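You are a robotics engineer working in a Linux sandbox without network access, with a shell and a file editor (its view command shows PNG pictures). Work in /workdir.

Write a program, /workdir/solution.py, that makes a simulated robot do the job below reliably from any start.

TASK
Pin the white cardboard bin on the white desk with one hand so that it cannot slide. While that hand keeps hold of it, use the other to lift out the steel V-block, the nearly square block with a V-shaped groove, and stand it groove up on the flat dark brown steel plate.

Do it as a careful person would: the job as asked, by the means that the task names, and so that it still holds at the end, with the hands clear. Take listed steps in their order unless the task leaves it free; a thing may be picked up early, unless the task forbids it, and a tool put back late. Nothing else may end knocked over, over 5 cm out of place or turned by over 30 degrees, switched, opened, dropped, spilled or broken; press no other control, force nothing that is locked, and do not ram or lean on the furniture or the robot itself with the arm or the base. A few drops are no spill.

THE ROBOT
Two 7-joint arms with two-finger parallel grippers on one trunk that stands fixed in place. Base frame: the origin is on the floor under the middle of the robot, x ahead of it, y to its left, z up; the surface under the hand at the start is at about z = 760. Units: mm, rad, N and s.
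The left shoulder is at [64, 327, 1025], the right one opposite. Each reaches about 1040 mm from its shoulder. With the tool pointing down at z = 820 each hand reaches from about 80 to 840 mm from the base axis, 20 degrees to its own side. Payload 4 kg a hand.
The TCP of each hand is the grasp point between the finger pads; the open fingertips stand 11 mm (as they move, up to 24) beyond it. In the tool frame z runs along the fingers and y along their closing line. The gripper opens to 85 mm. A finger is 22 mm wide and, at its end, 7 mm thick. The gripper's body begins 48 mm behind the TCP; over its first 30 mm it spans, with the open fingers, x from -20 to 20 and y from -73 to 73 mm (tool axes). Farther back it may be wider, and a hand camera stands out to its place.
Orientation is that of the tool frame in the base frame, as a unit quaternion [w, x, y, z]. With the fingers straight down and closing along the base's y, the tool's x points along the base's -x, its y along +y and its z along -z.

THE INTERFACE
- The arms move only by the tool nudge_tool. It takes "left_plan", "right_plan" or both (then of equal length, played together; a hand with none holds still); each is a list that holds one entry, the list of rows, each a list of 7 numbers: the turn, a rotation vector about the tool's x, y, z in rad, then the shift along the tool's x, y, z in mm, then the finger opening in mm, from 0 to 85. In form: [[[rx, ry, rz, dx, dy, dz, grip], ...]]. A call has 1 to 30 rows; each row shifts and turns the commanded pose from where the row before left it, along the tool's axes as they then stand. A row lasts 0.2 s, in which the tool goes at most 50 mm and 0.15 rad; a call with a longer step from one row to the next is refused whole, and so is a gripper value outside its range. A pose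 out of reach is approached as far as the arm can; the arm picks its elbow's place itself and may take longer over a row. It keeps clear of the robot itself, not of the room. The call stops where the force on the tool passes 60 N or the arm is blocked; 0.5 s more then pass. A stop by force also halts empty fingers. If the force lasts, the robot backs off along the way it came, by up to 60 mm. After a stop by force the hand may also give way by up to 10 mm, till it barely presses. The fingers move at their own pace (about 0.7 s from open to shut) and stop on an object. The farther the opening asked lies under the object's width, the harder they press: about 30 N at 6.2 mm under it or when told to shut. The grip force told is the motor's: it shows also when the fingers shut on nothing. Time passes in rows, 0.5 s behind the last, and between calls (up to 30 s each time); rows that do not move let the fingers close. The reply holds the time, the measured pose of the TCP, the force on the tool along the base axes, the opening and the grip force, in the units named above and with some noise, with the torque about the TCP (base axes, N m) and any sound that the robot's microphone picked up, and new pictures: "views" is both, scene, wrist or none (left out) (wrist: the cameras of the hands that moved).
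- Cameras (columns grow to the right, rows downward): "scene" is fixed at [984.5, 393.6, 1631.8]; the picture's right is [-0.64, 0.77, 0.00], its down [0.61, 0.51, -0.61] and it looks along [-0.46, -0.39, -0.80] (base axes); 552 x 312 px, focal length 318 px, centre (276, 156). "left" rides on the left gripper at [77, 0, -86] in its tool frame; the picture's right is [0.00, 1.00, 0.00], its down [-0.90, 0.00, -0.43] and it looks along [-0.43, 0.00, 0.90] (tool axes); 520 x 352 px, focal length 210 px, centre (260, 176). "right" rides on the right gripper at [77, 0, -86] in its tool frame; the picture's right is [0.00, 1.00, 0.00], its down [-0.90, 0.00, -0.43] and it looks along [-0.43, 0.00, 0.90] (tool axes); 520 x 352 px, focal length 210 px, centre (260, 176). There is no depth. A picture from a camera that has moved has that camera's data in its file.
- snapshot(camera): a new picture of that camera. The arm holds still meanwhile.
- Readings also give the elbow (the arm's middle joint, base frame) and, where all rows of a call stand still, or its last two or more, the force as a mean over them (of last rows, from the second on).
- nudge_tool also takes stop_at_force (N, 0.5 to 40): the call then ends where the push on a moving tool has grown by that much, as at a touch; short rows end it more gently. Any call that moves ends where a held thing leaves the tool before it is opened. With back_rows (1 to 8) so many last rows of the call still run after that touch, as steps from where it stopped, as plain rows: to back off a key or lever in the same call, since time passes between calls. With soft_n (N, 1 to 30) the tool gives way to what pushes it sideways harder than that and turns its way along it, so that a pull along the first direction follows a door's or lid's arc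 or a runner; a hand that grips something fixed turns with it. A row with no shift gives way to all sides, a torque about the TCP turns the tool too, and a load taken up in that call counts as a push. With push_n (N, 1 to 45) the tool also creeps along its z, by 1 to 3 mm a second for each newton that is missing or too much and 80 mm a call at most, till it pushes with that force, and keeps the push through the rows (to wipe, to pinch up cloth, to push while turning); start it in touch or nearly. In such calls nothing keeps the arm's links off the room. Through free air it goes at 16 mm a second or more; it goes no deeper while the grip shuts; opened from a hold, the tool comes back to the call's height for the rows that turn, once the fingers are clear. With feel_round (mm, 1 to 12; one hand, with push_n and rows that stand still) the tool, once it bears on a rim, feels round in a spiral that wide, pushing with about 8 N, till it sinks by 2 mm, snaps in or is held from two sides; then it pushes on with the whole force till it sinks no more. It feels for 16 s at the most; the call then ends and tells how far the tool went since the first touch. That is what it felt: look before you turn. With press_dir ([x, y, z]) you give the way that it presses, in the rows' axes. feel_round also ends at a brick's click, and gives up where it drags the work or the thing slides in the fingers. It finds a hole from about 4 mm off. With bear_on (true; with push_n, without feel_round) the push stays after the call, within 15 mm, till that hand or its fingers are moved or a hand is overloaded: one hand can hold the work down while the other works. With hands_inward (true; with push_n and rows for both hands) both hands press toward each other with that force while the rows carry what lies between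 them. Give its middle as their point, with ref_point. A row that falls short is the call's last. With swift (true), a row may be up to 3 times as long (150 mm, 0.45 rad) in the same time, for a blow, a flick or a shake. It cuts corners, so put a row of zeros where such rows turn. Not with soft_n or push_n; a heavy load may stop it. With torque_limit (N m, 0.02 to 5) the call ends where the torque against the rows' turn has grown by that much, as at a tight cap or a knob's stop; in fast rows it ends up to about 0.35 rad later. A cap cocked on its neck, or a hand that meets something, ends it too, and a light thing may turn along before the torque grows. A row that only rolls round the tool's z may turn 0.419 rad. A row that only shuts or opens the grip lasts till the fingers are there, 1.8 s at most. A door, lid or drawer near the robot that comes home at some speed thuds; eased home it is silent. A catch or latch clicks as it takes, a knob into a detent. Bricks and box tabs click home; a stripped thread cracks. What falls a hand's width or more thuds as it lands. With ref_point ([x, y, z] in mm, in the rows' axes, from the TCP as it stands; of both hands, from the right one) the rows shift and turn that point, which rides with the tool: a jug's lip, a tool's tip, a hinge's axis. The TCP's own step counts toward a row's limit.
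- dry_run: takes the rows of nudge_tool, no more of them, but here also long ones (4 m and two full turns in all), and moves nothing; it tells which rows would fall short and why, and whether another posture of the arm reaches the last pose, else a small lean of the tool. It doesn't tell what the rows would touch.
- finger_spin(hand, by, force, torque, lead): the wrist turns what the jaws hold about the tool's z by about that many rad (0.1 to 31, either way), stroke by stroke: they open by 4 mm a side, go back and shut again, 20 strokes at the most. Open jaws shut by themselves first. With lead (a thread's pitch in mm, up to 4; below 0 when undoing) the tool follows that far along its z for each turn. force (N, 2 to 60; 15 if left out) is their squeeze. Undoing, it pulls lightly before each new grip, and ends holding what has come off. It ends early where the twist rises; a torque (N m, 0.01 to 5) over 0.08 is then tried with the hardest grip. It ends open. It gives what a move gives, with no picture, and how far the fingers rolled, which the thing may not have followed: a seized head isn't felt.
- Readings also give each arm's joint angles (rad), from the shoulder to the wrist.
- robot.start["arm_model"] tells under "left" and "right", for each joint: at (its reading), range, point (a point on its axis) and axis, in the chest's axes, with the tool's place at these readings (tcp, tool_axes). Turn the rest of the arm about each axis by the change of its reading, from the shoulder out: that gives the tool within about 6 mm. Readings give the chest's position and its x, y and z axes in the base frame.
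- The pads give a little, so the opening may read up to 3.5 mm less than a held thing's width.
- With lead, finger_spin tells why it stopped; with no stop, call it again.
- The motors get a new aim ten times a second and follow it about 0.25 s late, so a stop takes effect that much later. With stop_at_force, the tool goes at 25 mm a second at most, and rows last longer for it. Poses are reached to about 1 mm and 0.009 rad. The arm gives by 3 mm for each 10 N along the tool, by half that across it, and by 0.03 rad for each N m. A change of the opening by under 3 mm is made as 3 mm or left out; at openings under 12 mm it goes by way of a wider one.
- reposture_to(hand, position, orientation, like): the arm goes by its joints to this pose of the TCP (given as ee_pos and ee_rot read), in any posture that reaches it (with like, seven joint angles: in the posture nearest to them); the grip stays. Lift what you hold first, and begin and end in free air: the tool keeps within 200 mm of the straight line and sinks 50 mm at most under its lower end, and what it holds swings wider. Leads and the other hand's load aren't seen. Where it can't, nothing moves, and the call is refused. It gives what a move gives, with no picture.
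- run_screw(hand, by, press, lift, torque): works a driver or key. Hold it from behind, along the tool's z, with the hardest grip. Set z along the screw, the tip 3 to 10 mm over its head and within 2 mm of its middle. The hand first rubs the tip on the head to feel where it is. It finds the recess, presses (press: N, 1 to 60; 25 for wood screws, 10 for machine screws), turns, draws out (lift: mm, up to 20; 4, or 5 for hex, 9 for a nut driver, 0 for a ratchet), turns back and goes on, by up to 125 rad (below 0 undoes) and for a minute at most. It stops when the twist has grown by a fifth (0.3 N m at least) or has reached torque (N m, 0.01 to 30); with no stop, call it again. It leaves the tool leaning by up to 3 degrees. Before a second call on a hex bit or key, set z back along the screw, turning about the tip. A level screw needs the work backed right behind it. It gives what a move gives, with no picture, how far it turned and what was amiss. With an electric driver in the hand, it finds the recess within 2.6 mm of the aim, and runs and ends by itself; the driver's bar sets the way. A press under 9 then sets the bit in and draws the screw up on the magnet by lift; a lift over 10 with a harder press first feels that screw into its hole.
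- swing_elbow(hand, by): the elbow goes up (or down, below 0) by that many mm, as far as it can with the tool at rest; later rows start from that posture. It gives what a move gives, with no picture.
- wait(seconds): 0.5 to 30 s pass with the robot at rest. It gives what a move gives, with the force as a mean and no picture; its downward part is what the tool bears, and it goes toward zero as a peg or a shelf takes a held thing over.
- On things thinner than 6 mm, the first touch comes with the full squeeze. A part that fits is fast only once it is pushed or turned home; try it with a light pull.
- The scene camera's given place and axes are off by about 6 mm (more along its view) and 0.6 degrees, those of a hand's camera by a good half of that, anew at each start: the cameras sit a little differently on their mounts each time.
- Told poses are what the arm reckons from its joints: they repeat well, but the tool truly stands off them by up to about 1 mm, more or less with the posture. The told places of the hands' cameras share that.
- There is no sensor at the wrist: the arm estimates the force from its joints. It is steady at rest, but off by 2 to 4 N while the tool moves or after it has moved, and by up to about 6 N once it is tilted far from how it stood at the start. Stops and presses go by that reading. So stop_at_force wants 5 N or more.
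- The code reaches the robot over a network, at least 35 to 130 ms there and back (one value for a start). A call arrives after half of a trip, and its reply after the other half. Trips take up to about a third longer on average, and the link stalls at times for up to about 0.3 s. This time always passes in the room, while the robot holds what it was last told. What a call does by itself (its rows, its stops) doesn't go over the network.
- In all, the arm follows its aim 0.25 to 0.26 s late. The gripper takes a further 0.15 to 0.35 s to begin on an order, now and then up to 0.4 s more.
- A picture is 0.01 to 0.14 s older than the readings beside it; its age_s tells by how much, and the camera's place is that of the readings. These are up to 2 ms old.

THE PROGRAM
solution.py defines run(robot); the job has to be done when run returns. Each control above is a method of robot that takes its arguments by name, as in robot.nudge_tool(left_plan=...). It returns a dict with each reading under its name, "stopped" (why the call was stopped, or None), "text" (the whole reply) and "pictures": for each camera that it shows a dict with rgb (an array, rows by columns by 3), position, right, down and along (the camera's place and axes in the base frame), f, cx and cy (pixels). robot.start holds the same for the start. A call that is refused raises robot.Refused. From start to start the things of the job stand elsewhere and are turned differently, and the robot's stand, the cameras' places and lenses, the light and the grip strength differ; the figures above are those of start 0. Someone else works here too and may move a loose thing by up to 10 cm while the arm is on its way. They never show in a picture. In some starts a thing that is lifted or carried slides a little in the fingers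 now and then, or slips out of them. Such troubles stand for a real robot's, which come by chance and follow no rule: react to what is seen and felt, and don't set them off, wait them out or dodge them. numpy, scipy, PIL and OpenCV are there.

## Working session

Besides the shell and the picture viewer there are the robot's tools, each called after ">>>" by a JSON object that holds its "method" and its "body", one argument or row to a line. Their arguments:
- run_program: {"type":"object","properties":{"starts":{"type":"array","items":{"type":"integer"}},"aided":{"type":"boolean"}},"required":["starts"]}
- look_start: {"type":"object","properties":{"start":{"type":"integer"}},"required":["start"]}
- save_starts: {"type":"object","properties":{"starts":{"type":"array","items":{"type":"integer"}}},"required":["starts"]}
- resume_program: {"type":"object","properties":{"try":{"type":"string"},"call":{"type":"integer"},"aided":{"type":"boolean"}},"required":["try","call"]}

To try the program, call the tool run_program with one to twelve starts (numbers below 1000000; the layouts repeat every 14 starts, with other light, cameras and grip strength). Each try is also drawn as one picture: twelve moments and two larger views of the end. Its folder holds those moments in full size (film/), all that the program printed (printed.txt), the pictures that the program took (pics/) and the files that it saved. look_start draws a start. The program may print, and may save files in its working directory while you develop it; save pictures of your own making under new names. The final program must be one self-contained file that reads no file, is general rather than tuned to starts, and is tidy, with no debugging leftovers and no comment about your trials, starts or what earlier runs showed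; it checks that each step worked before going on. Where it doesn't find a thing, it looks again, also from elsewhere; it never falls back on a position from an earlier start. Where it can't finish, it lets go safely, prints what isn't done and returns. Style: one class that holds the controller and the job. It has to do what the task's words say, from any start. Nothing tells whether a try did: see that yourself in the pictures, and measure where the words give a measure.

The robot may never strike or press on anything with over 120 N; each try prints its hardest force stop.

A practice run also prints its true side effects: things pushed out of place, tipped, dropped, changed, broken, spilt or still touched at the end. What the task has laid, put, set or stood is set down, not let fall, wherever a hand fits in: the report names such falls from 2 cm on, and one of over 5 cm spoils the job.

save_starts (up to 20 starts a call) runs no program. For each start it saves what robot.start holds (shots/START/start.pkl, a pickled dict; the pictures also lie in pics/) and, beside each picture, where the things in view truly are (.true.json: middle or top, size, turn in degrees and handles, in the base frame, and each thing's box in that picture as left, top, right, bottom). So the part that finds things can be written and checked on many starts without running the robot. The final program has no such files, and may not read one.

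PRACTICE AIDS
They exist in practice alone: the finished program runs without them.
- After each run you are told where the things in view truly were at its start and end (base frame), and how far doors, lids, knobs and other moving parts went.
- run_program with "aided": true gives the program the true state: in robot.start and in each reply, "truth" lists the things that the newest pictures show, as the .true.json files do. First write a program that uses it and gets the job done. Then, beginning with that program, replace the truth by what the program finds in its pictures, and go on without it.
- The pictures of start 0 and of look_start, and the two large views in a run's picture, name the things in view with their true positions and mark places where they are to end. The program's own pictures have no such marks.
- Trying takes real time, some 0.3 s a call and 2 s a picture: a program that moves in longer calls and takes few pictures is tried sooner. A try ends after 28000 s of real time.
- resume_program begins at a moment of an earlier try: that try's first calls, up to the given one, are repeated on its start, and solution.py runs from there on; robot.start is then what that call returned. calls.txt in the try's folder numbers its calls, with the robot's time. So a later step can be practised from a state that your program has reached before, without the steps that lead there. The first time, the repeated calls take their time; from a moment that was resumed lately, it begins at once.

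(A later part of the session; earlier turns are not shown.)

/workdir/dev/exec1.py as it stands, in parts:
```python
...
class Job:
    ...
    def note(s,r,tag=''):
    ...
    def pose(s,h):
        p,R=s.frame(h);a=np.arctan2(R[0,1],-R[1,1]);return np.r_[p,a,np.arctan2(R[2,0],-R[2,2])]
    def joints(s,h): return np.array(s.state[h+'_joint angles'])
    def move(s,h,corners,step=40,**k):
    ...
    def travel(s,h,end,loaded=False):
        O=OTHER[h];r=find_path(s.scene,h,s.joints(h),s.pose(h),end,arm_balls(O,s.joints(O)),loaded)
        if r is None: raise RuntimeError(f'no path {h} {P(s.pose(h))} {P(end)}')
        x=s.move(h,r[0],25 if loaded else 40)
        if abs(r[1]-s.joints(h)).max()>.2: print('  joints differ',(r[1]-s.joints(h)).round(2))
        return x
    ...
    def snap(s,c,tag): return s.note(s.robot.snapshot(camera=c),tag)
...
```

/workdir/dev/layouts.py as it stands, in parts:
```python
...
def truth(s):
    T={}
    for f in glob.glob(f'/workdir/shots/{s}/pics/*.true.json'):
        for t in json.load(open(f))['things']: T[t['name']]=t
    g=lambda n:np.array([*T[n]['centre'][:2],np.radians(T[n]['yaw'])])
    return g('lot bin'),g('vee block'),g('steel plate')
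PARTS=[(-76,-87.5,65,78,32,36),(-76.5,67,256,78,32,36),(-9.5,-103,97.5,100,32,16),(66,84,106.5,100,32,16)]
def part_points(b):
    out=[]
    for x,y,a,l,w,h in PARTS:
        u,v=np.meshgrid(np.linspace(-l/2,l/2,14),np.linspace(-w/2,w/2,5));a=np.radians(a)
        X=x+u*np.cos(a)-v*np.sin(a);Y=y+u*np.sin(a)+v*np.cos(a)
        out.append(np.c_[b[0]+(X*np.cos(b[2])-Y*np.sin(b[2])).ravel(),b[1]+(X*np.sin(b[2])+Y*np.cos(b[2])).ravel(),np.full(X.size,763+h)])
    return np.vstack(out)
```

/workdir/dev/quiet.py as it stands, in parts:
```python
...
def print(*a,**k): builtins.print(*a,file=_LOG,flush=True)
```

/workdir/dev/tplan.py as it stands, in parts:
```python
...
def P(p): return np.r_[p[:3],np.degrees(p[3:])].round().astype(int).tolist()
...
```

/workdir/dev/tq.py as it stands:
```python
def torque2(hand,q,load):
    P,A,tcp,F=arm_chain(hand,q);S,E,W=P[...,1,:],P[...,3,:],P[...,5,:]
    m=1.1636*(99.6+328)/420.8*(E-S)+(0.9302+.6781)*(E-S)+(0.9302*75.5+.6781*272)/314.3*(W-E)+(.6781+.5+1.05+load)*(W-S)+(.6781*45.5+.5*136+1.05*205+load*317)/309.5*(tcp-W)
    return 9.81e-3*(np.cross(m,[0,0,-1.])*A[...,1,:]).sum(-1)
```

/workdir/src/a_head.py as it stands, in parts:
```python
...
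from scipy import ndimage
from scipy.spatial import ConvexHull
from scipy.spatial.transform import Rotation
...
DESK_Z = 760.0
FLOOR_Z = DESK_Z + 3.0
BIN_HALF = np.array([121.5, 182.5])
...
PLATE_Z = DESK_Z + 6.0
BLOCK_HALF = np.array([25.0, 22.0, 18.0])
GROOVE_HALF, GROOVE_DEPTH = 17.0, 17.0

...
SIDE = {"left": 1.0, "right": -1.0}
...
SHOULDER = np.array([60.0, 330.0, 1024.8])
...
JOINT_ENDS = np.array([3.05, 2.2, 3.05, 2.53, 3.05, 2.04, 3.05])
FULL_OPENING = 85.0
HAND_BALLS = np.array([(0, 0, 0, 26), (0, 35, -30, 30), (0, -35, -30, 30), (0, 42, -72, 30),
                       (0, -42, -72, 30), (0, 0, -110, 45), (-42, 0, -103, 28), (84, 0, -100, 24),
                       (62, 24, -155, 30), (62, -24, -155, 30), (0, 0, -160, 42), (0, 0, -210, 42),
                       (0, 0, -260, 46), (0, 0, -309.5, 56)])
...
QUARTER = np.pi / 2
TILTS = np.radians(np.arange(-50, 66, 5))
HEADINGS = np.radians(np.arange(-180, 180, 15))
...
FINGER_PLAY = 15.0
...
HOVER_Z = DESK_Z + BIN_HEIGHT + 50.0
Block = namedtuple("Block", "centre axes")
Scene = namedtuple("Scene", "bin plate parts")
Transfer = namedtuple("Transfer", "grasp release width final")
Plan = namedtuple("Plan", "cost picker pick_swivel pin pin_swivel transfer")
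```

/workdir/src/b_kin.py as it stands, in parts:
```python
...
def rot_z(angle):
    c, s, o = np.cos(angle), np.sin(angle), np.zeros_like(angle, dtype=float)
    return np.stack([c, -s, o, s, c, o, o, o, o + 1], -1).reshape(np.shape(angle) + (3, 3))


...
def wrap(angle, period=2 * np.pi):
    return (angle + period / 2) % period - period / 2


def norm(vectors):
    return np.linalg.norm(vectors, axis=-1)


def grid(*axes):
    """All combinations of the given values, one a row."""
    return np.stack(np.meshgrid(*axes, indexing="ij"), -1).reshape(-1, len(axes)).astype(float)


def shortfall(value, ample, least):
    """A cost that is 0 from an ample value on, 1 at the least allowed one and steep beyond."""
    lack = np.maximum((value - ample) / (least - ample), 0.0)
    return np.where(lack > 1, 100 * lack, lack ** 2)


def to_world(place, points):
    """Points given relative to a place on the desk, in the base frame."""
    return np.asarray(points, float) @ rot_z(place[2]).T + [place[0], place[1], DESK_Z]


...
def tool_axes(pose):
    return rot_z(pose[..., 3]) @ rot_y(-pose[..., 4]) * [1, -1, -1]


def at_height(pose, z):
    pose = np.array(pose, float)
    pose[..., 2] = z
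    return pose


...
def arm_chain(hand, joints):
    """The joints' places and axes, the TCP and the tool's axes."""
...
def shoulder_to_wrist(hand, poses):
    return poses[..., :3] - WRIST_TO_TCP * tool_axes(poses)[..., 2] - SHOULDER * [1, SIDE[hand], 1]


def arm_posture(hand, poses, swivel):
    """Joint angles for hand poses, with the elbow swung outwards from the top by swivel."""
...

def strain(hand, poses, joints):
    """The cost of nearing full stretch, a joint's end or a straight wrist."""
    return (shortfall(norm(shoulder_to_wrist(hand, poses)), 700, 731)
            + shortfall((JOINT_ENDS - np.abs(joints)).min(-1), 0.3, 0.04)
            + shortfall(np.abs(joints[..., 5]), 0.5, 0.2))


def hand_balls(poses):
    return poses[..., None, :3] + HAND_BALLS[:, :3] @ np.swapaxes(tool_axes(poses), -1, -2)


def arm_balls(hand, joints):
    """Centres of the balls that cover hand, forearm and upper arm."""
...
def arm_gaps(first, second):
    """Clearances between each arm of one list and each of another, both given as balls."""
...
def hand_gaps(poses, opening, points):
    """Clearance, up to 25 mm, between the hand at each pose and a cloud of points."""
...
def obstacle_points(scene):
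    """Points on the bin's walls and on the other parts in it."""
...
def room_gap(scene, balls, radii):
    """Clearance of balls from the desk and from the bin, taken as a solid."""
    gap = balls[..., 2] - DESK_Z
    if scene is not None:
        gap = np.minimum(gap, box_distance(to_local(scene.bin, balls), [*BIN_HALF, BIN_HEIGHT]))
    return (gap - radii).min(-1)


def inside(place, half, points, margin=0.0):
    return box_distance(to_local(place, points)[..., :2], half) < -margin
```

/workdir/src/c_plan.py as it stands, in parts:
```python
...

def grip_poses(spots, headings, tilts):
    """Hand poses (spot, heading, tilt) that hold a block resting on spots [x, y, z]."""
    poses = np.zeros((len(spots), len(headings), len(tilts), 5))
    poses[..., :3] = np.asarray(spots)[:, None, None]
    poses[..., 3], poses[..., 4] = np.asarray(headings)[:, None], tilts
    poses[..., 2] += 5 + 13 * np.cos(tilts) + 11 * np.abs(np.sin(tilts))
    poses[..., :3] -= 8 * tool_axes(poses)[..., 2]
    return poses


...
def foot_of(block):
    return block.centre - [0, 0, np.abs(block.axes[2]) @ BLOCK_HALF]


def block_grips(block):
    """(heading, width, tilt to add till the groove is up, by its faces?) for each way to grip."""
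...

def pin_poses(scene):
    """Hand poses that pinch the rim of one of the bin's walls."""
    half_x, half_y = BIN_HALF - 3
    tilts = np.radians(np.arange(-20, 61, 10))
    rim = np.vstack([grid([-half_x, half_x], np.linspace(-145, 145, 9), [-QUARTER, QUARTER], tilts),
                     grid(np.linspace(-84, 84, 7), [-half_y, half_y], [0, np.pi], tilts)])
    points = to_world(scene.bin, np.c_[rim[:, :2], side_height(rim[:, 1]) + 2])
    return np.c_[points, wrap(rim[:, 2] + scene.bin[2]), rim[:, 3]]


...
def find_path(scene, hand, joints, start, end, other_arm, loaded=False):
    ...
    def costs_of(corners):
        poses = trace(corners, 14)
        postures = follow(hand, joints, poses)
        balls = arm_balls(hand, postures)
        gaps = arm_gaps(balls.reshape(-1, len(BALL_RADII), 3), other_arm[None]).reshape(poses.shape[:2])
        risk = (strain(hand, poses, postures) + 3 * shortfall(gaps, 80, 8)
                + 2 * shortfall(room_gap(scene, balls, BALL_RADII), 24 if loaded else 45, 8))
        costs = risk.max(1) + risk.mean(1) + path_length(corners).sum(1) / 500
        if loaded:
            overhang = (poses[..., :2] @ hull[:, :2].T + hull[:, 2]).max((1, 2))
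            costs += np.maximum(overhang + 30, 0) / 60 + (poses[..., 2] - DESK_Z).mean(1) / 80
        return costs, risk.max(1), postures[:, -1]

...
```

```bash
cd /workdir && cat dev/exec1.py dev/quiet.py dev/layouts.py dev/tplan.py dev/tq.py
```

```text
import pickle
def P(p): return np.r_[p[:3],np.degrees(p[3:])].round().astype(int).tolist()
class Job:
    def __init__(s,robot):
        s.robot=robot;s.state=robot.start;s.grip={h:85. for h in SIDE};s.scene=None;s.T={};s.pics=[];s.note(robot.start,'start')
    def note(s,r,tag=''):
        if 'left_ee_pos' in r: s.state=r
        for t in r.get('truth',[]) if r['pictures'] else []:
            n=t['name']
            if n in('lot bin','vee block','steel plate'):
                o=s.T.get(n)
                if o and (norm(np.subtract(o['centre'],t['centre']))>1.5 or abs(o['yaw']-t['yaw'])>1): print('  ~',tag,s.state['time_s'],n,o['centre'],o['yaw'],'->',t['centre'],t['yaw'],t['tilt'])
                s.T[n]=t
        for c,p in r['pictures'].items():
            s.pics.append(dict(p,cam=c,tag=tag,T=dict(s.T),truth=r.get('truth'),state={k:v for k,v in s.state.items() if k not in('pictures','text','truth')}))
        if r['stopped']: print('  STOP',tag,r['stopped'].replace('the force on the tool changed by as much as was asked','touch').split('; the commanded')[0])
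        for k in r:
            if not k.startswith(('stopped','left_','right_','chest','left joints','right joints')) and k not in('stopped','text','time_s','truth','pictures','taken','arm_model'): print('  KEY',k,r[k])
        return r
    def frame(s,h):
        q=s.state[h+'_ee_rot'];return np.array(s.state[h+'_ee_pos']),Rotation.from_quat([*q[1:],q[0]]).as_matrix()
    def pose(s,h):
        p,R=s.frame(h);a=np.arctan2(R[0,1],-R[1,1]);return np.r_[p,a,np.arctan2(R[2,0],-R[2,2])]
    def joints(s,h): return np.array(s.state[h+'_joint angles'])
    def move(s,h,corners,step=40,**k):
        C=np.vstack([s.pose(h),corners]);C[1:,3]+=C[0,3]+wrap(C[1,3]-C[0,3])-C[1,3]
        p,R=s.frame(h);rows=[]
        for a,b,l in zip(C[:-1],C[1:],path_length(C)):
            for x in np.linspace(a,b,int(l/min(step,35))+2)[1:]:
                A=tool_axes(x);rows.append([*Rotation.from_matrix(R.T@A).as_rotvec(),*(R.T@(x[:3]-p)),s.grip[h]]);p,R=x[:3],A
        rows=np.array(rows).tolist()
        for i in range(0,len(rows),30):
            r=s.note(s.robot.nudge_tool(**{h+'_plan':[rows[i:i+30]]},**k),'move')
            if r['stopped']: break
        e=s.pose(h)-C[-1];e[3]=wrap(e[3])
        if norm(e[:3])>3 or norm(e[3:])>.03: print('  miss',h,P(e))
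        return r
    def still(s,h,n,grip=None,**k):
        if grip is not None: s.grip[h]=float(grip)
        return s.note(s.robot.nudge_tool(**{h+'_plan':[[[0,0,0,0,0,0,s.grip[h]]]*n]},**k),'still')
    def travel(s,h,end,loaded=False):
        O=OTHER[h];r=find_path(s.scene,h,s.joints(h),s.pose(h),end,arm_balls(O,s.joints(O)),loaded)
        if r is None: raise RuntimeError(f'no path {h} {P(s.pose(h))} {P(end)}')
        x=s.move(h,r[0],25 if loaded else 40)
        if abs(r[1]-s.joints(h)).max()>.2: print('  joints differ',(r[1]-s.joints(h)).round(2))
        return x
    def reposture(s,h,pose,sw):
        q=Rotation.from_matrix(tool_axes(pose)).as_quat()
        s.note(s.robot.reposture_to(hand=h,position=pose[:3].tolist(),orientation=np.roll(q,1).tolist(),like=arm_posture(h,pose,sw).tolist()),'rep')
    def home(s,h): return np.array([560,340*SIDE[h],1040,0,.4])
    def snap(s,c,tag): return s.note(s.robot.snapshot(camera=c),tag)
    def view(s,h,xy,H,back,side=0):
        d=np.array(xy[:2])-(SHOULDER*[1,SIDE[h],1])[:2];a=np.arctan2(d[1],d[0]);p=np.r_[xy[:2],FLOOR_Z+H,a,.45]
        p[:3]+=rot_z(a)@[-back,side,0]-tool_axes(p)@[77,0,-86];return p
    def model(s):
        g=lambda n:np.array([*s.T[n]['centre'][:2],np.radians(s.T[n]['yaw'])])
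        s.scene=Scene(g('lot bin'),g('steel plate'),part_points(g('lot bin')));s.block=Block(np.array(s.T['vee block']['centre']),rot_z(g('vee block')[2]))
    def show(s,tag,h): print(tag,s.state['time_s'],P(s.pose(h)),s.state[h+'_ft_force'],s.state[h+'_opening'],s.state[h+'_finger_force'],'other',s.state[OTHER[h]+'_ft_force'])
    def run(s):
        for h in SIDE: s.reposture(h,s.home(h),1.35);s.snap(h,'home')
        s.snap('scene','home');s.model()
        s.travel('left',s.view('left',s.scene.bin,400,130));s.snap('left','bin')
        s.travel('left',s.view('left',s.block.centre,270,60,40));s.snap('left','block')
        s.travel('left',s.home('left'))
        s.travel('right',s.view('right',s.scene.plate,350,90));s.snap('right','plate')
        s.travel('right',s.home('right'));s.snap('scene','plan');s.model()
        plan=rank_plans(s.scene,s.block)[0];H=plan.picker;O=OTHER[H];print('plan',round(plan.cost,1),H,P(plan.pin))
        s.reposture(H,s.home(H),plan.pick_swivel);s.reposture(O,s.home(O),plan.pin_swivel)
        s.travel(O,at_height(plan.pin,HOVER_Z+30));s.snap(O,'pinhover');s.snap('scene','pinhover')
        print('pin joints',(arm_posture(O,s.pose(O),plan.pin_swivel)-s.joints(O)).round(2))
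        old=s.scene.bin;s.model()
        pin=np.r_[to_world(s.scene.bin,to_local(old,plan.pin[:3])),plan.pin[3]+s.scene.bin[2]-old[2],plan.pin[4]]
        s.grip[O]=PIN_OPENING;s.move(O,at_height(pin,HOVER_Z));s.move(O,at_height(pin,pin[2]+35));s.snap(O,'pinlow')
        s.move(O,pin,stop_at_force=10);s.show('down',O)
        s.still(O,1,0);s.show('pinched',O)
        s.still(O,4,push_n=PIN_FORCE,bear_on=True,press_dir=(s.frame(O)[1].T@[0,0,-1.]).tolist());s.show('pressed',O);s.snap(O,'pinned')
        for n in range(3):
            s.model();ob=arm_balls(O,s.joints(O))[None]
            (c0,t0),(c1,t1)=[best_transfers(s.scene,s.block,H,plan.pick_swivel,ob,r) for r in(False,True)];tr=t0[0] or t1[0]
            print('transfer',c0,c1,P(tr.grasp),P(tr.release),tr.width)
            s.grip[H]=85.;s.travel(H,hover_poses(s.scene,tr.grasp));s.snap(H,'hover');s.snap('scene','hover')
            old=s.block;s.model()
            if norm(old.centre-s.block.centre)>3: continue
            s.still(H,1,tr.width+FINGER_PLAY);s.move(H,at_height(tr.grasp,tr.grasp[2]+45),15);s.snap(H,'low')
            s.move(H,tr.grasp,stop_at_force=10);s.show('at grasp',H)
            s.still(H,1,0);s.show('gripped',H);s.snap(H,'gripped')
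            r=s.move(H,hover_poses(s.scene,tr.grasp),15);s.show('lifted',H);s.snap(H,'lifted')
            if not r['stopped']:
                r=s.travel(H,hover_poses(s.scene,tr.release),True);s.show('carried',H);s.snap(H,'carried');s.snap('scene','carried')
            if r['stopped']:
                s.still(H,1,85);s.snap(H,'dropped');s.snap('scene','dropped');break
            s.move(H,at_height(tr.release,tr.release[2]+20),15)
            s.move(H,at_height(tr.release,tr.release[2]-6),2,stop_at_force=7);s.show('down',H)
            s.still(H,1,tr.width+FINGER_PLAY);s.move(H,hover_poses(s.scene,tr.release),15);s.snap(H,'placed')
            if tr.final: break
        s.travel(H,s.home(H));s.show('pin end',O)
        s.still(O,1,PIN_OPENING);s.move(O,at_height(pin,HOVER_Z+30),15);s.travel(O,s.home(O));s.snap('scene','end')
def run(robot):
    j=Job(robot)
    try: j.run()
    except Exception as e: print('EXC',repr(e))
    pickle.dump(j.pics,open('pics.pkl','wb'))
    print(' '*1500)
import builtins
_LOG=open('log.txt','w')
def print(*a,**k): builtins.print(*a,file=_LOG,flush=True)
import json,glob,numpy as np
def truth(s):
    T={}
    for f in glob.glob(f'/workdir/shots/{s}/pics/*.true.json'):
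        for t in json.load(open(f))['things']: T[t['name']]=t
    g=lambda n:np.array([*T[n]['centre'][:2],np.radians(T[n]['yaw'])])
    return g('lot bin'),g('vee block'),g('steel plate')
PARTS=[(-76,-87.5,65,78,32,36),(-76.5,67,256,78,32,36),(-9.5,-103,97.5,100,32,16),(66,84,106.5,100,32,16)]
def part_points(b):
    out=[]
    for x,y,a,l,w,h in PARTS:
        u,v=np.meshgrid(np.linspace(-l/2,l/2,14),np.linspace(-w/2,w/2,5));a=np.radians(a)
        X=x+u*np.cos(a)-v*np.sin(a);Y=y+u*np.sin(a)+v*np.cos(a)
        out.append(np.c_[b[0]+(X*np.cos(b[2])-Y*np.sin(b[2])).ravel(),b[1]+(X*np.sin(b[2])+Y*np.cos(b[2])).ravel(),np.full(X.size,763+h)])
    return np.vstack(out)
import sys,time;sys.path.insert(0,'/workdir/dev')
for f in 'a_head b_kin c_plan'.split(): exec(open(f'/workdir/src/{f}.py').read())
from layouts import truth,part_points
np.set_printoptions(precision=0,suppress=True,linewidth=200)
def P(p): return np.r_[p[:3],np.degrees(p[3:])].round().astype(int).tolist()
for s in map(int,sys.argv[1:]):
    b,v,pl=truth(s);sc=Scene(b,pl,part_points(b));bl=Block(np.array([v[0],v[1],781.]),rot_z(v[2]))
    t=time.time();plans=rank_plans(sc,bl);print('== layout',s,len(plans),round(time.time()-t,1),'s')
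    for p in plans[:1]:
        tr=p.transfer;O=OTHER[p.picker];ob=arm_balls(O,arm_posture(O,p.pin,p.pin_swivel))
        print(round(float(p.cost),1),p.picker,p.pick_swivel,'pin',P(p.pin),p.pin_swivel,'grasp',P(tr.grasp),round(tr.width),'gap',hand_gaps(tr.grasp[None],tr.width+FINGER_PLAY,obstacle_points(sc)),'rel',P(tr.release),tr.final)
        if not tr.final:
            R=tool_axes(tr.release)@tool_axes(tr.grasp).T;bl=Block(tr.release[:3]+R@(bl.centre-tr.grasp[:3]),R@bl.axes)
            c,trs=best_transfers(sc,bl,p.picker,p.pick_swivel,ob[None],False);tr=trs[0];print('   then',c.tolist(),tr and (P(tr.grasp),P(tr.release)))
            if tr is None: continue
        a,e=hover_poses(sc,tr.grasp),hover_poses(sc,tr.release);t=time.time();q=arm_posture(p.picker,a,p.pick_swivel)
        r=find_path(sc,p.picker,q,a,e,ob,True)
        if r is None: print('   no path');continue
        B=arm_balls(p.picker,follow(p.picker,q,trace(r[0][None],30))[0])
        print('   path',[P(c) for c in r[0][1:3]],'armgap',arm_gaps(B,ob[None]).min().round(),'room',room_gap(sc,B,BALL_RADII).min().round(),round(time.time()-t,1),'s')
def torque2(hand,q,load):
    P,A,tcp,F=arm_chain(hand,q);S,E,W=P[...,1,:],P[...,3,:],P[...,5,:]
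    m=1.1636*(99.6+328)/420.8*(E-S)+(0.9302+.6781)*(E-S)+(0.9302*75.5+.6781*272)/314.3*(W-E)+(.6781+.5+1.05+load)*(W-S)+(.6781*45.5+.5*136+1.05*205+load*317)/309.5*(tcp-W)
    return 9.81e-3*(np.cross(m,[0,0,-1.])*A[...,1,:]).sum(-1)
```

```bash
cd /workdir && cat dev/mont.py dev/common.py; python dev/tplan.py 0 1 2 3 4 5 6 7 8 9 10 11 12 13; python - <<'E'
import sys;sys.path.insert(0,'dev')
from layouts import *
for s in range(14):
    b,v,p=truth(s);print(s,'bin',b[:2].round(),np.degrees(b[2]).round(),'block',v[:2].round(),np.degrees(v[2]).round(),'plate',p[:2].round(),np.degrees(p[2]).round())
E
```

```text
import sys
from PIL import Image
def mont(files,out,cols=2,scale=1.5):
    ims=[Image.open(f).convert('RGB') if isinstance(f,str) else Image.fromarray(f) for f in files]
    w=int(max(i.width for i in ims)*scale);h=int(max(i.height for i in ims)*scale)
    M=Image.new('RGB',(w*cols,h*((len(ims)+cols-1)//cols)))
    for k,i in enumerate(ims): M.paste(i.resize((int(i.width*scale),int(i.height*scale)),Image.LANCZOS),((k%cols)*w,(k//cols)*h))
    M.save(out)
if __name__=='__main__': mont(sys.argv[4:],sys.argv[1],int(sys.argv[2]),float(sys.argv[3]))
import numpy as np, pickle
from scipy.spatial.transform import Rotation as Rot
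DOWN=np.diag([-1.,1.,-1.])
def rz(a): return Rot.from_rotvec([0,0,a]).as_matrix()
def ry(a): return Rot.from_rotvec([0,a,0]).as_matrix()
def rx(a): return Rot.from_rotvec([a,0,0]).as_matrix()
def quat(R):
    q=Rot.from_matrix(R).as_quat(); return [float(q[3]),float(q[0]),float(q[1]),float(q[2])]
class X:
    def __init__(s,robot):
        s.r=robot; s.last=robot.start; s.grip={'left':85,'right':85}; s.log=[]
    def pose(s,h):
        q=s.last[h+'_ee_rot']; return np.array(s.last[h+'_ee_pos']),Rot.from_quat([q[1],q[2],q[3],q[0]]).as_matrix()
    def rows(s,h,p,R,step=45,ang=0.14,n=None):
        p0,R0=s.pose(h); rv=Rot.from_matrix(R0.T@R).as_rotvec(); d=np.array(p)-p0
        n=n or int(max(1,np.ceil(np.linalg.norm(d)/step),np.ceil(np.linalg.norm(rv)/ang)))
        out=[];Rc=R0
        for i in range(n):
            out.append([*map(float,rv/n),*map(float,Rc.T@d/n),float(s.grip[h])]); Rc=Rc@Rot.from_rotvec(rv/n).as_matrix()
        return out
    def move(s,h,p,R,views=None,step=45,**k):
        rows=s.rows(h,p,R,step)
        for i in range(0,len(rows),30):
            kw=dict(k); 
            if views and i+30>=len(rows): kw['views']=views
            s.last=s.r.nudge_tool(**{h+'_plan':[rows[i:i+30]]},**kw)
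            if s.last['stopped']: print('STOP',s.last['stopped']); break
        p1,R1=s.pose(h)
        print(h,'err',(p1-p).round(1),round(float(np.linalg.norm(Rot.from_matrix(R1.T@R).as_rotvec())),3),s.last[h+'_joint angles'],s.last[h+'_elbow'],s.last[h+'_ft_force'])
        s.log.append(s.last)
        return s.last
    def snap(s,c):
        r=s.r.snapshot(camera=c); s.log.append(r); return r
    def save(s): pickle.dump(s.log,open('log.pkl','wb'))
== layout 0 12 5.4 s
1.9 left 1.35 pin [600, 48, 852, -85, -20] 1.35 grasp [826, 204, 792, 29, 25] 44 gap [12.] rel [412, -198, 795, -75, 25] True
   path [[561, 227, 896, 2, 26], [330, -102, 823, -56, 43]] armgap 61.0 room 20.0 0.5 s
== layout 1 12 3.6 s
0.1 right 0.2 pin [599, 166, 852, 77, 0] 1.35 grasp [735, -5, 791, 10, 15] 50 gap [25.] rel [723, -257, 794, -90, 15] True
   path [[689, -136, 902, -27, 13], [678, -244, 809, -81, 12]] armgap 97.0 room 23.0 0.4 s
== layout 2 3 3.6 s
14.9 left 0.2 pin [576, 358, 852, 51, 60] 1.35 grasp [831, 293, 792, -15, 25] 44 gap [11.] rel [817, 308, 792, 45, 25] False
   then [7.843157087938911] ([816, 306, 791, 45, 45], [795, -155, 794, -45, 45])
   path [[774, 92, 900, -4, 43], [798, -7, 849, -16, 38]] armgap 29.0 room 23.0 0.5 s
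== layout 3 6 4.6 s
9.2 left 1.35 pin [838, 65, 852, 38, 40] 0.2 grasp [714, 275, 791, -118, 15] 50 gap [25.] rel [805, 243, 791, -30, 15] False
   then [3.3014155626296997] ([800, 246, 788, -30, 60], [765, -280, 791, -15, 60])
   path [[625, 167, 926, -13, 64], [656, -113, 832, -23, 63]] armgap 61.0 room 25.0 0.4 s
== layout 4 6 5.1 s
3.1 left 0.2 pin [607, 190, 852, 15, 50] 0.2 grasp [725, 399, 792, 38, 25] 44 gap [11.] rel [604, -67, 795, -105, 25] True
   path [[814, 208, 898, -11, 27], [713, -22, 856, -66, 22]] armgap 66.0 room 22.0 0.4 s
== layout 5 18 7.9 s
4.7 left 0.2 pin [591, 84, 825, 21, 60] 0.2 grasp [648, 177, 792, -135, 30] 44 gap [13.] rel [751, -168, 795, -45, 30] True
   path [[708, 109, 895, -96, 24], [769, -28, 809, -72, 29]] armgap 65.0 room 20.0 0.5 s
== layout 6 16 3.5 s
4.2 right 1.35 pin [670, 199, 852, 11, 30] 1.35 grasp [881, 171, 790, 35, 50] 44 gap [8.] rel [782, -161, 793, -30, 50] True
   path [[820, -47, 899, 17, 39], [785, -171, 813, -7, 51]] armgap 76.0 room 23.0 0.5 s
== layout 7 18 2.5 s
8.3 right 0.2 pin [969, 236, 852, -46, 60] 0.2 grasp [865, -10, 790, -23, 50] 50 gap [5.] rel [786, -282, 793, -60, 50] True
   path [[767, -184, 896, -20, 42], [786, -261, 810, -54, 49]] armgap 162.0 room 21.0 0.4 s
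== layout 8 12 3.6 s
1.0 right 1.35 pin [684, 326, 852, 80, 0] 1.35 grasp [826, 162, 791, 14, 45] 50 gap [13.] rel [679, -124, 794, -15, 45] True
   path [[763, 27, 898, -1, 50], [710, -93, 813, -8, 43]] armgap 86.0 room 22.0 0.4 s
== layout 9 0 3.9 s
== layout 10 12 1.5 s
0.4 right 1.35 pin [642, 266, 852, 80, 0] 1.35 grasp [784, 101, 792, 13, 35] 50 gap [22.] rel [852, -158, 795, -30, 35] True
   path [[809, -83, 899, 1, 33], [829, -139, 825, -18, 28]] armgap 94.0 room 23.0 0.4 s
== layout 11 10 4.9 s
0.5 right 1.35 pin [436, 64, 852, 152, -20] 1.35 grasp [575, 260, 792, 86, 30] 44 gap [12.] rel [763, -224, 795, -60, 30] True
   path [[698, 74, 900, 32, 42], [806, -81, 813, -21, 41]] armgap 85.0 room 24.0 0.4 s
== layout 12 12 3.5 s
1.9 right 0.2 pin [727, 323, 852, 3, 0] 0.2 grasp [602, 143, 791, 116, 10] 50 gap [12.] rel [753, -207, 794, -60, 10] True
   path [[598, -68, 884, 50, 9], [741, -158, 808, -15, 14]] armgap 104.0 room 19.0 0.4 s
== layout 13 12 2.3 s
0.7 right 1.35 pin [729, 323, 852, 19, 0] 1.35 grasp [855, 108, 791, 43, 45] 50 gap [13.] rel [367, -210, 794, 105, 45] True
   path [[700, 6, 899, 61, 45], [515, -65, 810, 86, 40]] armgap 131.0 room 23.0 0.4 s
0 bin [771. 147.] 95.0 block [829. 206.] 29.0 plate [ 413. -201.] 107.0
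1 bin [698.  69.] -13.0 block [737.  -5.] -80.0 plate [ 723. -259.] -6.0
2 bin [751. 289.] 51.0 block [834. 292.] -15.0 plate [ 843. -150.] -148.0
3 bin [794. 258.] -142.0 block [713. 273.] 152.0 plate [ 772. -282.] 50.0
4 bin [681. 333.] 105.0 block [728. 401.] 38.0 plate [603. -70.] 25.0
5 bin [684. 247.] -69.0 block [645. 174.] -135.0 plate [ 791. -195.] 126.0
6 bin [835. 110.] 101.0 block [886. 175.] 35.0 plate [ 787. -164.] 85.0
7 bin [879.  71.] -46.0 block [871. -12.] -113.0 plate [ 789. -287.] 5.0
8 bin [788. 234.] -10.0 block [831. 163.] -76.0 plate [ 684. -125.] 131.0
9 bin [907. 170.] 99.0 block [960. 233.] 33.0 plate [689. -91.] -166.0
10 bin [746. 174.] -10.0 block [788. 102.] -77.0 plate [ 856. -160.] 98.0
11 bin [594. 183.] 152.0 block [575. 264.] 86.0 plate [ 765. -227.] 165.0
12 bin [661. 201.] -87.0 block [601. 144.] -154.0 plate [ 754. -208.] 140.0
13 bin [787. 153.] 19.0 block [859. 112.] -47.0 plate [ 366. -205.] 153.0
```

View /workdir/start0/pics/000_scene.png

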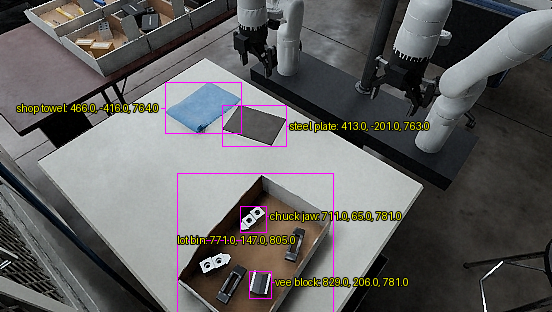

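```bash
cd /workdir && cat > /tmp/t1.py <<'E'
import sys,time;sys.path.insert(0,'/workdir/dev')
for f in 'a_head b_kin c_plan'.split(): exec(open(f'/workdir/src/{f}.py').read())
exec(open('/workdir/dev/tq.py').read())
from layouts import truth,part_points
for s in map(int,sys.argv[1:]):
    b,v,pl=truth(s);sc=Scene(b,pl,part_points(b));bl=Block(np.array([v[0],v[1],781.]),rot_z(v[2]))
    print('==',s)
    for hand in SIDE:
        for heading,width,lean,bf in block_grips(bl):
            g=grip_poses([foot_of(bl)],[heading],TILTS)[0,0]
            out=[]
            gaps=hand_gaps(g,width+FINGER_PLAY,obstacle_points(sc))
            for p,gap in zip(g,gaps):
                r=norm(shoulder_to_wrist(hand,p))
                if r>731 or gap<-3: continue
                t=[abs(torque2(hand,arm_posture(hand,p,sw),.52)) for sw in (.2,1.35)]
                st=[strain(hand,p,arm_posture(hand,p,sw))<50 for sw in (.2,1.35)]
                out.append('%d:r%d g%d t%.1f%s/%.1f%s'%(round(np.degrees(p[4])),r,gap,t[0],'' if st[0] else 'x',t[1],'' if st[1] else 'x'))
            if out: print(hand,round(np.degrees(heading)),round(width),' | '.join(out[::2] if len(out)>5 else out))
E
python /tmp/t1.py 2 6 7 8 9 13
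```

```text
== 2
left 165 44 -50:r540 g4 t28.9/25.8 | -40:r577 g13 t29.6x/27.2 | -30:r621 g12 t30.8/29.0 | -20:r671 g8 t32.2/31.2 | -10:r724 g4 t33.9/33.7x
left -15 44 10:r724 g4 t33.9/33.7 | 20:r671 g8 t32.2/31.2 | 30:r621 g12 t30.8/29.0 | 40:r577 g13 t29.6x/27.2 | 50:r540 g7 t28.9x/25.8 | 60:r516 g2 t28.5x/24.8
left 34 67 15:r713 g22 t33.5/33.4 | 25:r673 g21 t32.4/31.9 | 35:r638 g20 t31.4/30.7 | 45:r609 g11 t30.8/30.0 | 55:r589 g3 t30.4/29.4
left -146 67 -40:r622 g-1 t31.1/30.3 | -30:r655 g15 t31.9/31.3 | -20:r693 g22 t32.9/32.6
== 6
left -145 44 -50:r693 g4 t34.0/34.0 | -45:r702 g10 t34.3/34.3 | -40:r712 g13 t34.6/34.6 | -35:r725 g13 t34.9/35.0
left 35 44 35:r725 g13 t34.9/35.0 | 45:r702 g10 t34.3/34.3 | 55:r686 g4 t33.8/33.7 | 65:r679 g1 t33.6/33.4
right -145 44 -50:r726 g4 t37.0x/36.8
right 35 44 50:r726 g7 t37.0/36.8 | 55:r711 g4 t36.6/36.0 | 60:r698 g2 t36.3x/35.4 | 65:r689 g1 t36.0x/34.9
== 7
left -23 50 30:r722 g24 t35.5/35.3 | 40:r676 g19 t34.2/33.2 | 50:r637 g4 t33.3x/31.6
left 157 50 -35:r698 g2 t34.8x/34.2 | -30:r722 g13 t35.5x/35.3
left 18 67 45:r726 g5 t35.5/35.6 | 50:r716 g0 t35.2/35.3
left -64 67 45:r727 g11 t35.4/35.0 | 50:r717 g6 t35.1/34.3 | 55:r709 g5 t34.7/33.6
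right -23 50 45:r728 g11 t35.4/35.5 | 50:r718 g4 t35.1/35.3 | 55:r711 g0 t34.9/35.0
right 18 67 30:r713 g2 t35.1/34.8 | 35:r689 g5 t34.4/33.7 | 40:r667 g5 t33.8/32.8 | 45:r647 g5 t33.3/32.0 | 50:r629 g0 t32.9x/31.2
right -162 67 -30:r713 g2 t35.1/34.8
== 8
left 14 50 15:r719 g25 t33.9/33.8 | 25:r672 g25 t32.5/32.0 | 35:r630 g22 t31.5/30.5 | 45:r595 g12 t30.7/29.5 | 55:r570 g0 t30.2/28.8
left -166 50 -35:r630 g1 t31.5/30.5 | -30:r651 g13 t32.0/31.2 | -25:r672 g24 t32.5/32.0 | -20:r695 g25 t33.2/32.8 | -15:r719 g25 t33.9/33.8
left 104 44 -50:r716 g4 t33.4/32.6 | -45:r718 g10 t33.6/32.8 | -40:r722 g13 t33.8/33.2 | -35:r727 g13 t34.0/33.6
left -76 44 35:r727 g13 t34.0/33.6 | 45:r718 g10 t33.6/32.8 | 55:r715 g5 t33.3/32.3 | 65:r718 g2 t33.2/32.2
left -27 67 15:r712 g22 t33.7/33.3 | 25:r661 g22 t32.1/30.9 | 35:r615 g20 t30.8/28.9 | 45:r575 g11 t29.9x/27.2 | 55:r545 g4 t29.3/25.9
left 153 67 -40:r594 g-1 t30.3x/28.0 | -30:r637 g15 t31.4/29.9 | -20:r687 g22 t32.9/32.1x
right 14 50 40:r724 g19 t36.2/36.1 | 45:r706 g12 t35.7/35.4 | 50:r689 g6 t35.3/34.7 | 55:r676 g0 t34.9/34.2
right 55 67 45:r713 g6 t35.7/35.0 | 50:r698 g0 t35.3/34.2
== 9
left 33 44 55:r724 g4 t35.8/35.9 | 60:r718 g2 t35.6/35.7 | 65:r713 g1 t35.4/35.5
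== 13
left 43 50 55:r728 g0 t34.5/34.7
left 133 44 -50:r635 g4 t32.0/29.5 | -40:r663 g13 t32.8/31.1 | -30:r699 g12 t33.8/33.0
left -47 44 25:r719 g10 t34.5/34.1 | 35:r680 g13 t33.3/32.0 | 45:r648 g10 t32.3/30.2 | 55:r624 g5 t31.7/28.9 | 65:r612 g2 t31.3/28.0x
left 2 67 20:r727 g22 t34.8/34.8 | 30:r678 g21 t33.4/32.8 | 40:r635 g18 t32.3/31.2 | 50:r600 g6 t31.6/30.0
left -178 67 -40:r635 g-1 t32.3/31.2 | -35:r656 g8 t32.8/31.9 | -30:r678 g16 t33.4/32.8 | -25:r702 g22 t34.1/33.7 | -20:r727 g22 t34.8/34.8
right 43 50 40:r716 g20 t35.8/35.4 | 45:r697 g12 t35.3/34.4 | 50:r680 g5 t34.8/33.5 | 55:r666 g0 t34.5x/32.8
right 2 67 45:r721 g11 t36.0/36.0 | 50:r706 g6 t35.6/35.5 | 55:r694 g4 t35.3/35.0
```

```bash
cd /workdir && cp -r src src_v1 && python - <<'E'
import re
s=open('src/b_kin.py').read()
old=s[s.index('def strain('):s.index('def hand_balls')]
new='''def strain(hand, poses, joints, load=0.0):
    """The cost of nearing full stretch, a joint's end, a straight wrist or the shoulder's strength."""
    points, axes, tcp, _ = arm_chain(hand, joints)
    limbs = np.diff(np.stack([points[..., 1, :], points[..., 3, :], points[..., 5, :], tcp], -1))
    torque = (np.cross(limbs @ (LIMB_MASSES + load), [0, 0, 9.81e-3]) * axes[..., 1, :]).sum(-1)
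    return (shortfall(norm(shoulder_to_wrist(hand, poses)), 700, 731)
            + shortfall((JOINT_ENDS - np.abs(joints)).min(-1), 0.3, 0.04)
            + shortfall(np.abs(joints[..., 5]), 0.5, 0.2)
            + shortfall(np.abs(torque), SHOULDER_TORQUE - 2, SHOULDER_TORQUE))


'''
s=s.replace(old,new);open('src/b_kin.py','w').write(s)
s=open('src/a_head.py').read()
s=s.replace('FULL_OPENING = 85.0','LIMB_MASSES = np.array([5.02, 3.04, 1.03])\nSHOULDER_TORQUE = 34.2\nFULL_OPENING = 85.0')
s=s.replace('GROOVE_HALF, GROOVE','BLOCK_MASS = 0.52\nGROOVE_HALF, GROOVE')
s=s.replace('"grasp release width final"','"grasp release width kind"')
open('src/a_head.py','w').write(s)

s=open('src/c_plan.py').read()
old=s[s.index('def grip_poses('):s.index('def pin_poses')]
new='''def grip_poses(spots, headings, shallow=False):
    """Hand poses (spot, heading, tilt) that hold a block resting on spots [x, y, z]."""
    poses = np.zeros((len(spots), len(headings), len(TILTS), 5))
    poses[..., :3] = np.asarray(spots)[:, None, None]
    poses[..., 3], poses[..., 4] = np.asarray(headings)[:, None], TILTS
    poses[..., 2] += (9 if shallow else 5) + 13 * np.cos(TILTS) + 11 * np.abs(np.sin(TILTS))
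    poses[..., :3] -= 8 * tool_axes(poses)[..., 2]
    return poses


def hover_poses(scene, poses):
    """Poses straight above the given ones from which the hand can travel freely."""
    near_bin = room_gap(scene, hand_balls(at_height(poses, poses[..., 2] + 45)), HAND_BALLS[:, 3]) < 15
    return at_height(poses, np.maximum(poses[..., 2] + 45, np.where(near_bin, HOVER_Z, 0)))


def foot_of(block):
    return block.centre - [0, 0, np.abs(block.axes[2]) @ BLOCK_HALF]


def block_grips(block):
    """(heading, width, quarter turns of tilt till the groove is up) for each way to grip."""
    grips = []
    groove = block.axes[:, 2]
    for line, half in zip(block.axes.T[:2], BLOCK_HALF):
        for heading in wrap(np.arctan2(line[1], line[0]) + np.array([QUARTER, -QUARTER])):
            lean = np.arctan2(groove[:2] @ [np.cos(heading), np.sin(heading)], groove[2])
            if abs(line[2]) < 0.5:
                grips.append((heading, 2 * half, int(np.round(lean / QUARTER))))
    return grips


def free_spots(scene, block):
    """The block's own spot and roomy ones that it can be slid to in a straight line."""
    foot = foot_of(block)
    chosen = [foot]
    if inside(scene.bin, BIN_HALF, foot):
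        spots = to_world(scene.bin, grid(np.arange(-70, 71, 10), np.arange(-130, 131, 10), [FLOOR_Z - DESK_Z]))
        ways = np.linspace(foot, spots, 24, axis=1)
        room = cKDTree(obstacle_points(scene)[:, :2]).query(ways[..., :2])[0]
        room = room[:, -1] * (room.min(1) >= np.minimum(BLOCK_RADIUS + 3, room[:, 0] - 1))
        room[norm(spots - foot) < 25] = 0
        while len(chosen) < 6 and room.max() > BLOCK_RADIUS + 8:
            chosen.append(spots[room.argmax()])
            room[norm(spots - chosen[-1]) < 35] = 0
    return np.array(chosen)


def pose_costs(scene, hand, swivel, poses, width, load, pins):
    """The cost of each working pose of the picking hand beside each pinning arm."""
    flat = poses.reshape(-1, 5)
    hovers = hover_poses(scene, flat)
    low, high = arm_posture(hand, flat, swivel), arm_posture(hand, hovers, swivel)
    own = 2 * np.maximum(strain(hand, flat, low, load), strain(hand, hovers, high, load)) + flat[:, 4] ** 2 / 2
    fit = own < 100
    own[fit] += 4 * shortfall(hand_gaps(flat[fit], width + FINGER_PLAY, obstacle_points(scene)), 14, 3)
    fit = own < 100
    costs = np.full((len(flat), len(pins)), np.inf, np.float32)
    gaps = np.minimum(arm_gaps(arm_balls(hand, low[fit]), pins), arm_gaps(arm_balls(hand, high[fit]), pins))
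    costs[fit] = own[fit, None] + 4 * shortfall(gaps, 90, 15)
    return costs.reshape(poses.shape[:-1] + (len(pins),))


def turned(costs, quarters):
    """Costs by tilt (second to last axis), looked up at that tilt plus so many quarter turns."""
    index = np.arange(len(TILTS)) + int(np.round(wrap(quarters * QUARTER) / (TILTS[1] - TILTS[0])))
    known = (index >= 0) & (index < len(TILTS))
    return np.where(known[:, None], costs[..., index % len(TILTS), :], np.inf)


def best_transfers(scene, block, hand, swivel, pins, regrip):
    """For each pinning arm, the cost of getting the block onto the plate and the first transfer.

    With regrip, the block is first slid or rolled over to where a grip that reaches the plate fits.
    """
    def costs_at(poses, width, load=BLOCK_MASS):
        return pose_costs(scene, hand, swivel, poses, width, load, pins)

    def onward(lean):
        """The cost that remains once a hand has left the block, by spot and the hand's heading."""
        sides = range(0, 4, 2 if lean else 1)
        return np.min([np.roll((spot_costs + turned(to_plate, -lean if side == 2 else lean)).min(2),
                               -side * len(HEADINGS) // 4, 1) for side in sides], 0)[:, :, None]

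    def consider(kind, grasps, grasp_costs, ends, end_costs, width, quarters):
        totals = (grasp_costs + turned(end_costs, quarters)).reshape(-1, len(pins))
        for pin in np.flatnonzero(totals.min(0) < np.minimum(best, 100)):
            spot, way, tilt = np.unravel_index(totals[:, pin].argmin(), ends.shape[:3])
            end_tilt = np.abs(TILTS - TILTS[tilt] - wrap(quarters * QUARTER)).argmin()
            best[pin] = totals[:, pin].min()
            transfers[pin] = Transfer(grasps[tilt], ends[spot, way, end_tilt], width, kind)

    best, transfers = np.full(len(pins), np.inf), [None] * len(pins)
    offsets = np.vstack([[0, 0], grid([-50, 50], [-22, 22])])
    on_plate = grip_poses(to_world(scene.plate, np.c_[offsets, np.full(5, PLATE_Z - DESK_Z)]), HEADINGS)
    plate_costs = costs_at(on_plate, 50) + (norm(offsets) / 50)[:, None, None, None]
    if regrip:
        to_plate, spots = plate_costs.min((0, 1)), free_spots(scene, block)
        on_spots, slid = grip_poses(spots, HEADINGS), grip_poses(spots, HEADINGS, True)
        spot_costs, slid_costs = costs_at(on_spots, 50), costs_at(slid, 50, 0.0)
    for heading, width, lean in block_grips(block):
        grasps = grip_poses([foot_of(block)], [heading])[0, 0]
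        grasp_costs = costs_at(grasps, width)
        if not regrip:
            if lean or block.axes[2, 2] > 0.5:
                consider("place", grasps, grasp_costs, on_plate, plate_costs, width, lean)
            continue
        for quarters in (-1, 1) if lean else ():
            left = int(wrap(lean - quarters, 4))
            consider("roll", grasps, grasp_costs + 3, on_spots, spot_costs + onward(left), width, quarters)
        for skew in (0.0, -0.2, 0.2):
            grasps = grip_poses([foot_of(block)], [heading + skew], True)[0, 0]
            turns = wrap(HEADINGS - heading - skew)
            passed = (turns * turns[:, None] >= 0) & (np.abs(turns) <= np.abs(turns[:, None]))
            passed[:, np.abs(turns).argmin()] = True
            way_costs = np.stack([slid_costs[:, way].max(1) for way in passed], 1)
            effort = norm(spots - spots[0])[:, None] / 200 + np.abs(turns) / 4 + 4 * abs(skew) + 2
            span = width + 28 * abs(skew)
            consider("slide", grasps, costs_at(grasps, span, 0.0), slid,
                     way_costs + effort[..., None, None] + onward(lean), span, 0)
    return best, transfers


'''
s=s.replace(old,new)
s=s.replace("strain(hand, poses, postures) + 3","strain(hand, poses, postures, BLOCK_MASS * loaded) + 3")
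open('src/c_plan.py','w').write(s)
s=open('src/a_head.py').read()
s=s.replace('import ConvexHull','import ConvexHull, cKDTree').replace('BLOCK_MASS = 0.52','BLOCK_RADIUS = np.hypot(*BLOCK_HALF[:2])\nBLOCK_MASS = 0.52')
open('src/a_head.py','w').write(s)
s=open('dev/tplan.py').read()
s=s.replace("P(tr.release),tr.final)","P(tr.release),tr.kind)").replace("if not tr.final:","if tr.kind!='place':")
open('dev/tplan.py','w').write(s)
E
python dev/tplan.py 0 1 2 3 4 5 6 7 8 9 10 11 12 13
```

```text
== layout 0 6 5.5 s
1.9 left 1.35 pin [600, 48, 852, -85, -20] 1.35 grasp [826, 204, 792, 29, 30] 44 gap [13.] rel [412, -197, 795, -75, 30] place
   path [[540, 192, 946, -37, 36], [347, -94, 871, -69, 43]] armgap 59.0 room 25.0 0.5 s
== layout 1 12 3.1 s
0.1 right 0.2 pin [599, 166, 852, 77, 0] 1.35 grasp [735, -5, 791, 10, 15] 50 gap [25.] rel [723, -257, 794, -90, 15] place
   path [[689, -136, 902, -27, 13], [678, -244, 809, -81, 12]] armgap 97.0 room 23.0 0.4 s
== layout 2 2 4.5 s
14.8 left 0.2 pin [576, 358, 852, 51, 60] 1.35 grasp [831, 292, 796, -4, 25] 50 gap [13.] rel [832, 290, 796, 45, 25] slide
   then [8.206748509714583] ([830, 289, 791, 34, 40], [785, -154, 794, -45, 40])
   path [[790, 74, 898, -13, 26], [755, -13, 831, -22, 30]] armgap 29.0 room 23.0 0.4 s
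== layout 3 6 6.3 s
11.4 left 1.35 pin [838, 65, 852, 38, 40] 0.2 grasp [713, 273, 793, 62, 0] 50 gap [25.] rel [728, 245, 793, 15, 0] slide
   then [6.650527799437026] ([727, 251, 789, -75, 55], [717, -303, 792, -30, 55])
   no path
== layout 4 6 5.0 s
3.1 left 0.2 pin [607, 190, 852, 15, 50] 0.2 grasp [725, 399, 792, 38, 25] 44 gap [11.] rel [604, -67, 795, -105, 25] place
   path [[814, 208, 898, -11, 27], [713, -22, 856, -66, 22]] armgap 66.0 room 22.0 0.4 s
== layout 5 12 11.9 s
6.2 left 1.35 pin [591, 84, 825, 21, 60] 0.2 grasp [648, 177, 792, -135, 30] 44 gap [13.] rel [741, -165, 795, -45, 30] place
   path [[709, 106, 896, -99, 27], [766, -33, 809, -68, 30]] armgap 67.0 room 21.0 0.5 s
== layout 6 9 4.7 s
8.5 right 1.35 pin [670, 199, 852, 11, 30] 1.35 grasp [881, 171, 794, 35, 50] 44 gap [12.] rel [835, 137, 794, 45, 50] slide
   then [2.1753267347812653] ([835, 137, 790, 45, 50], [782, -161, 793, -30, 50])
   path [[799, -137, 893, -1, 44], [795, -151, 814, -14, 40]] armgap 74.0 room 20.0 0.5 s
== layout 7 13 3.2 s
8.3 right 1.35 pin [969, 236, 852, -46, 60] 0.2 grasp [865, -11, 795, -12, 45] 56 gap [17.] rel [866, -13, 795, 15, 45] slide
   then [1.026552975177765] ([865, -12, 791, 4, 45], [785, -283, 794, -45, 45])
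   path [[792, -159, 897, -20, 43], [776, -246, 813, -41, 46]] armgap 175.0 room 22.0 0.5 s
== layout 8 15 9.3 s
6.0 right 1.35 pin [684, 326, 852, 80, 0] 1.35 grasp [826, 162, 795, 14, 45] 50 gap [16.] rel [826, 160, 795, 30, 45] slide
   then [2.7694226801395416] ([826, 160, 790, 30, 50], [678, -123, 793, -15, 50])
   path [[692, -25, 893, 10, 52], [702, -70, 821, -6, 46]] armgap 97.0 room 20.0 0.4 s
== layout 9 6 3.9 s
14.2 left 1.35 pin [818, 36, 852, 9, 30] 1.35 grasp [954, 231, 794, 22, 50] 50 gap [8.] rel [906, 201, 794, 0, 50] slide
   then [3.8161275386810303] ([907, 200, 791, 11, 45], [684, -90, 794, -15, 45])
   path [[772, 230, 926, -22, 59], [631, 14, 854, -22, 63]] armgap 41.0 room 22.0 0.4 s
== layout 10 12 1.1 s
0.5 right 1.35 pin [642, 266, 852, 80, 0] 1.35 grasp [783, 101, 791, 13, 40] 50 gap [20.] rel [851, -159, 794, -15, 40] place
   path [[817, -55, 902, 11, 32], [846, -139, 830, -11, 39]] armgap 91.0 room 24.0 0.5 s
== layout 11 9 3.3 s
0.5 right 1.35 pin [436, 64, 852, 152, -20] 1.35 grasp [575, 260, 792, 86, 30] 44 gap [12.] rel [763, -224, 795, -60, 30] place
   path [[676, 36, 907, 26, 34], [761, -111, 810, -8, 36]] armgap 79.0 room 24.0 0.4 s
== layout 12 12 2.6 s
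1.9 right 1.35 pin [727, 323, 852, 3, 0] 0.2 grasp [602, 143, 791, 116, 10] 50 gap [12.] rel [753, -207, 794, -60, 10] place
   path [[586, -35, 886, 44, 17], [681, -127, 811, -24, 7]] armgap 104.0 room 19.0 0.4 s
== layout 13 9 2.3 s
2.1 left 1.35 pin [766, -44, 808, 19, 20] 1.35 grasp [856, 115, 792, -47, 35] 44 gap [14.] rel [368, -201, 795, -120, 35] place
   path [[614, 116, 903, -86, 23], [523, 13, 813, -115, 28]] armgap 76.0 room 24.0 0.4 s
```

```bash
cd /workdir && cat > dev/build.sh <<'E'
#!/bin/bash
cd /workdir
(cat src/a_head.py src/b_kin.py src/c_plan.py dev/quiet.py dev/tq.py; sed -n '/^PARTS/,$p' dev/layouts.py; cat $1) | sed "/    print(' '\*1500)/d" > solution.py
E
chmod +x dev/build.sh
python - <<'E'
s=open('/workdir/dev/exec1.py').read()
s=s.replace("if tr.final: break","if tr.kind=='place': break")
open('/workdir/dev/exec1.py','w').write(s)
s=s.replace("""            if not r['stopped']:
                r=s.travel(H,hover""","""            a=-0.1*SIDE[H];S=SHOULDER*[1,SIDE[H],1]
            s.travel(H,np.r_[S[:2]+750*np.array([np.cos(a),np.sin(a)]),900,a,.9])
            for d in range(800,980,15):
                p=np.r_[S[:2]+d*np.array([np.cos(a),np.sin(a)]),830,a,.9]
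                r=s.move(H,p,15);z=s.pose(H)[2];s.note(s.robot.wait(seconds=2))
                print('reach',d,'torque',abs(torque2(H,s.joints(H),.52)).round(1),'z',z,s.pose(H)[2],s.state[H+'_ft_force'])
                r=s.move(H,at_height(p,845),15);print('    up',s.pose(H)[2],s.state[H+'_ft_force'])
                if s.pose(H)[2]<815: return
            return
            if not r['stopped']:
                r=s.travel(H,hover""")
s=s.replace("def snap(s,c,tag): return","def snap(s,c,tag): return tag in('home','hover','block') and").replace("    pickle.dump(j.pics,open('pics.pkl','wb'))\n","")
open('/tmp/exp.py','w').write(s)
E
dev/build.sh /tmp/exp.py
```

```text
(no output)
```

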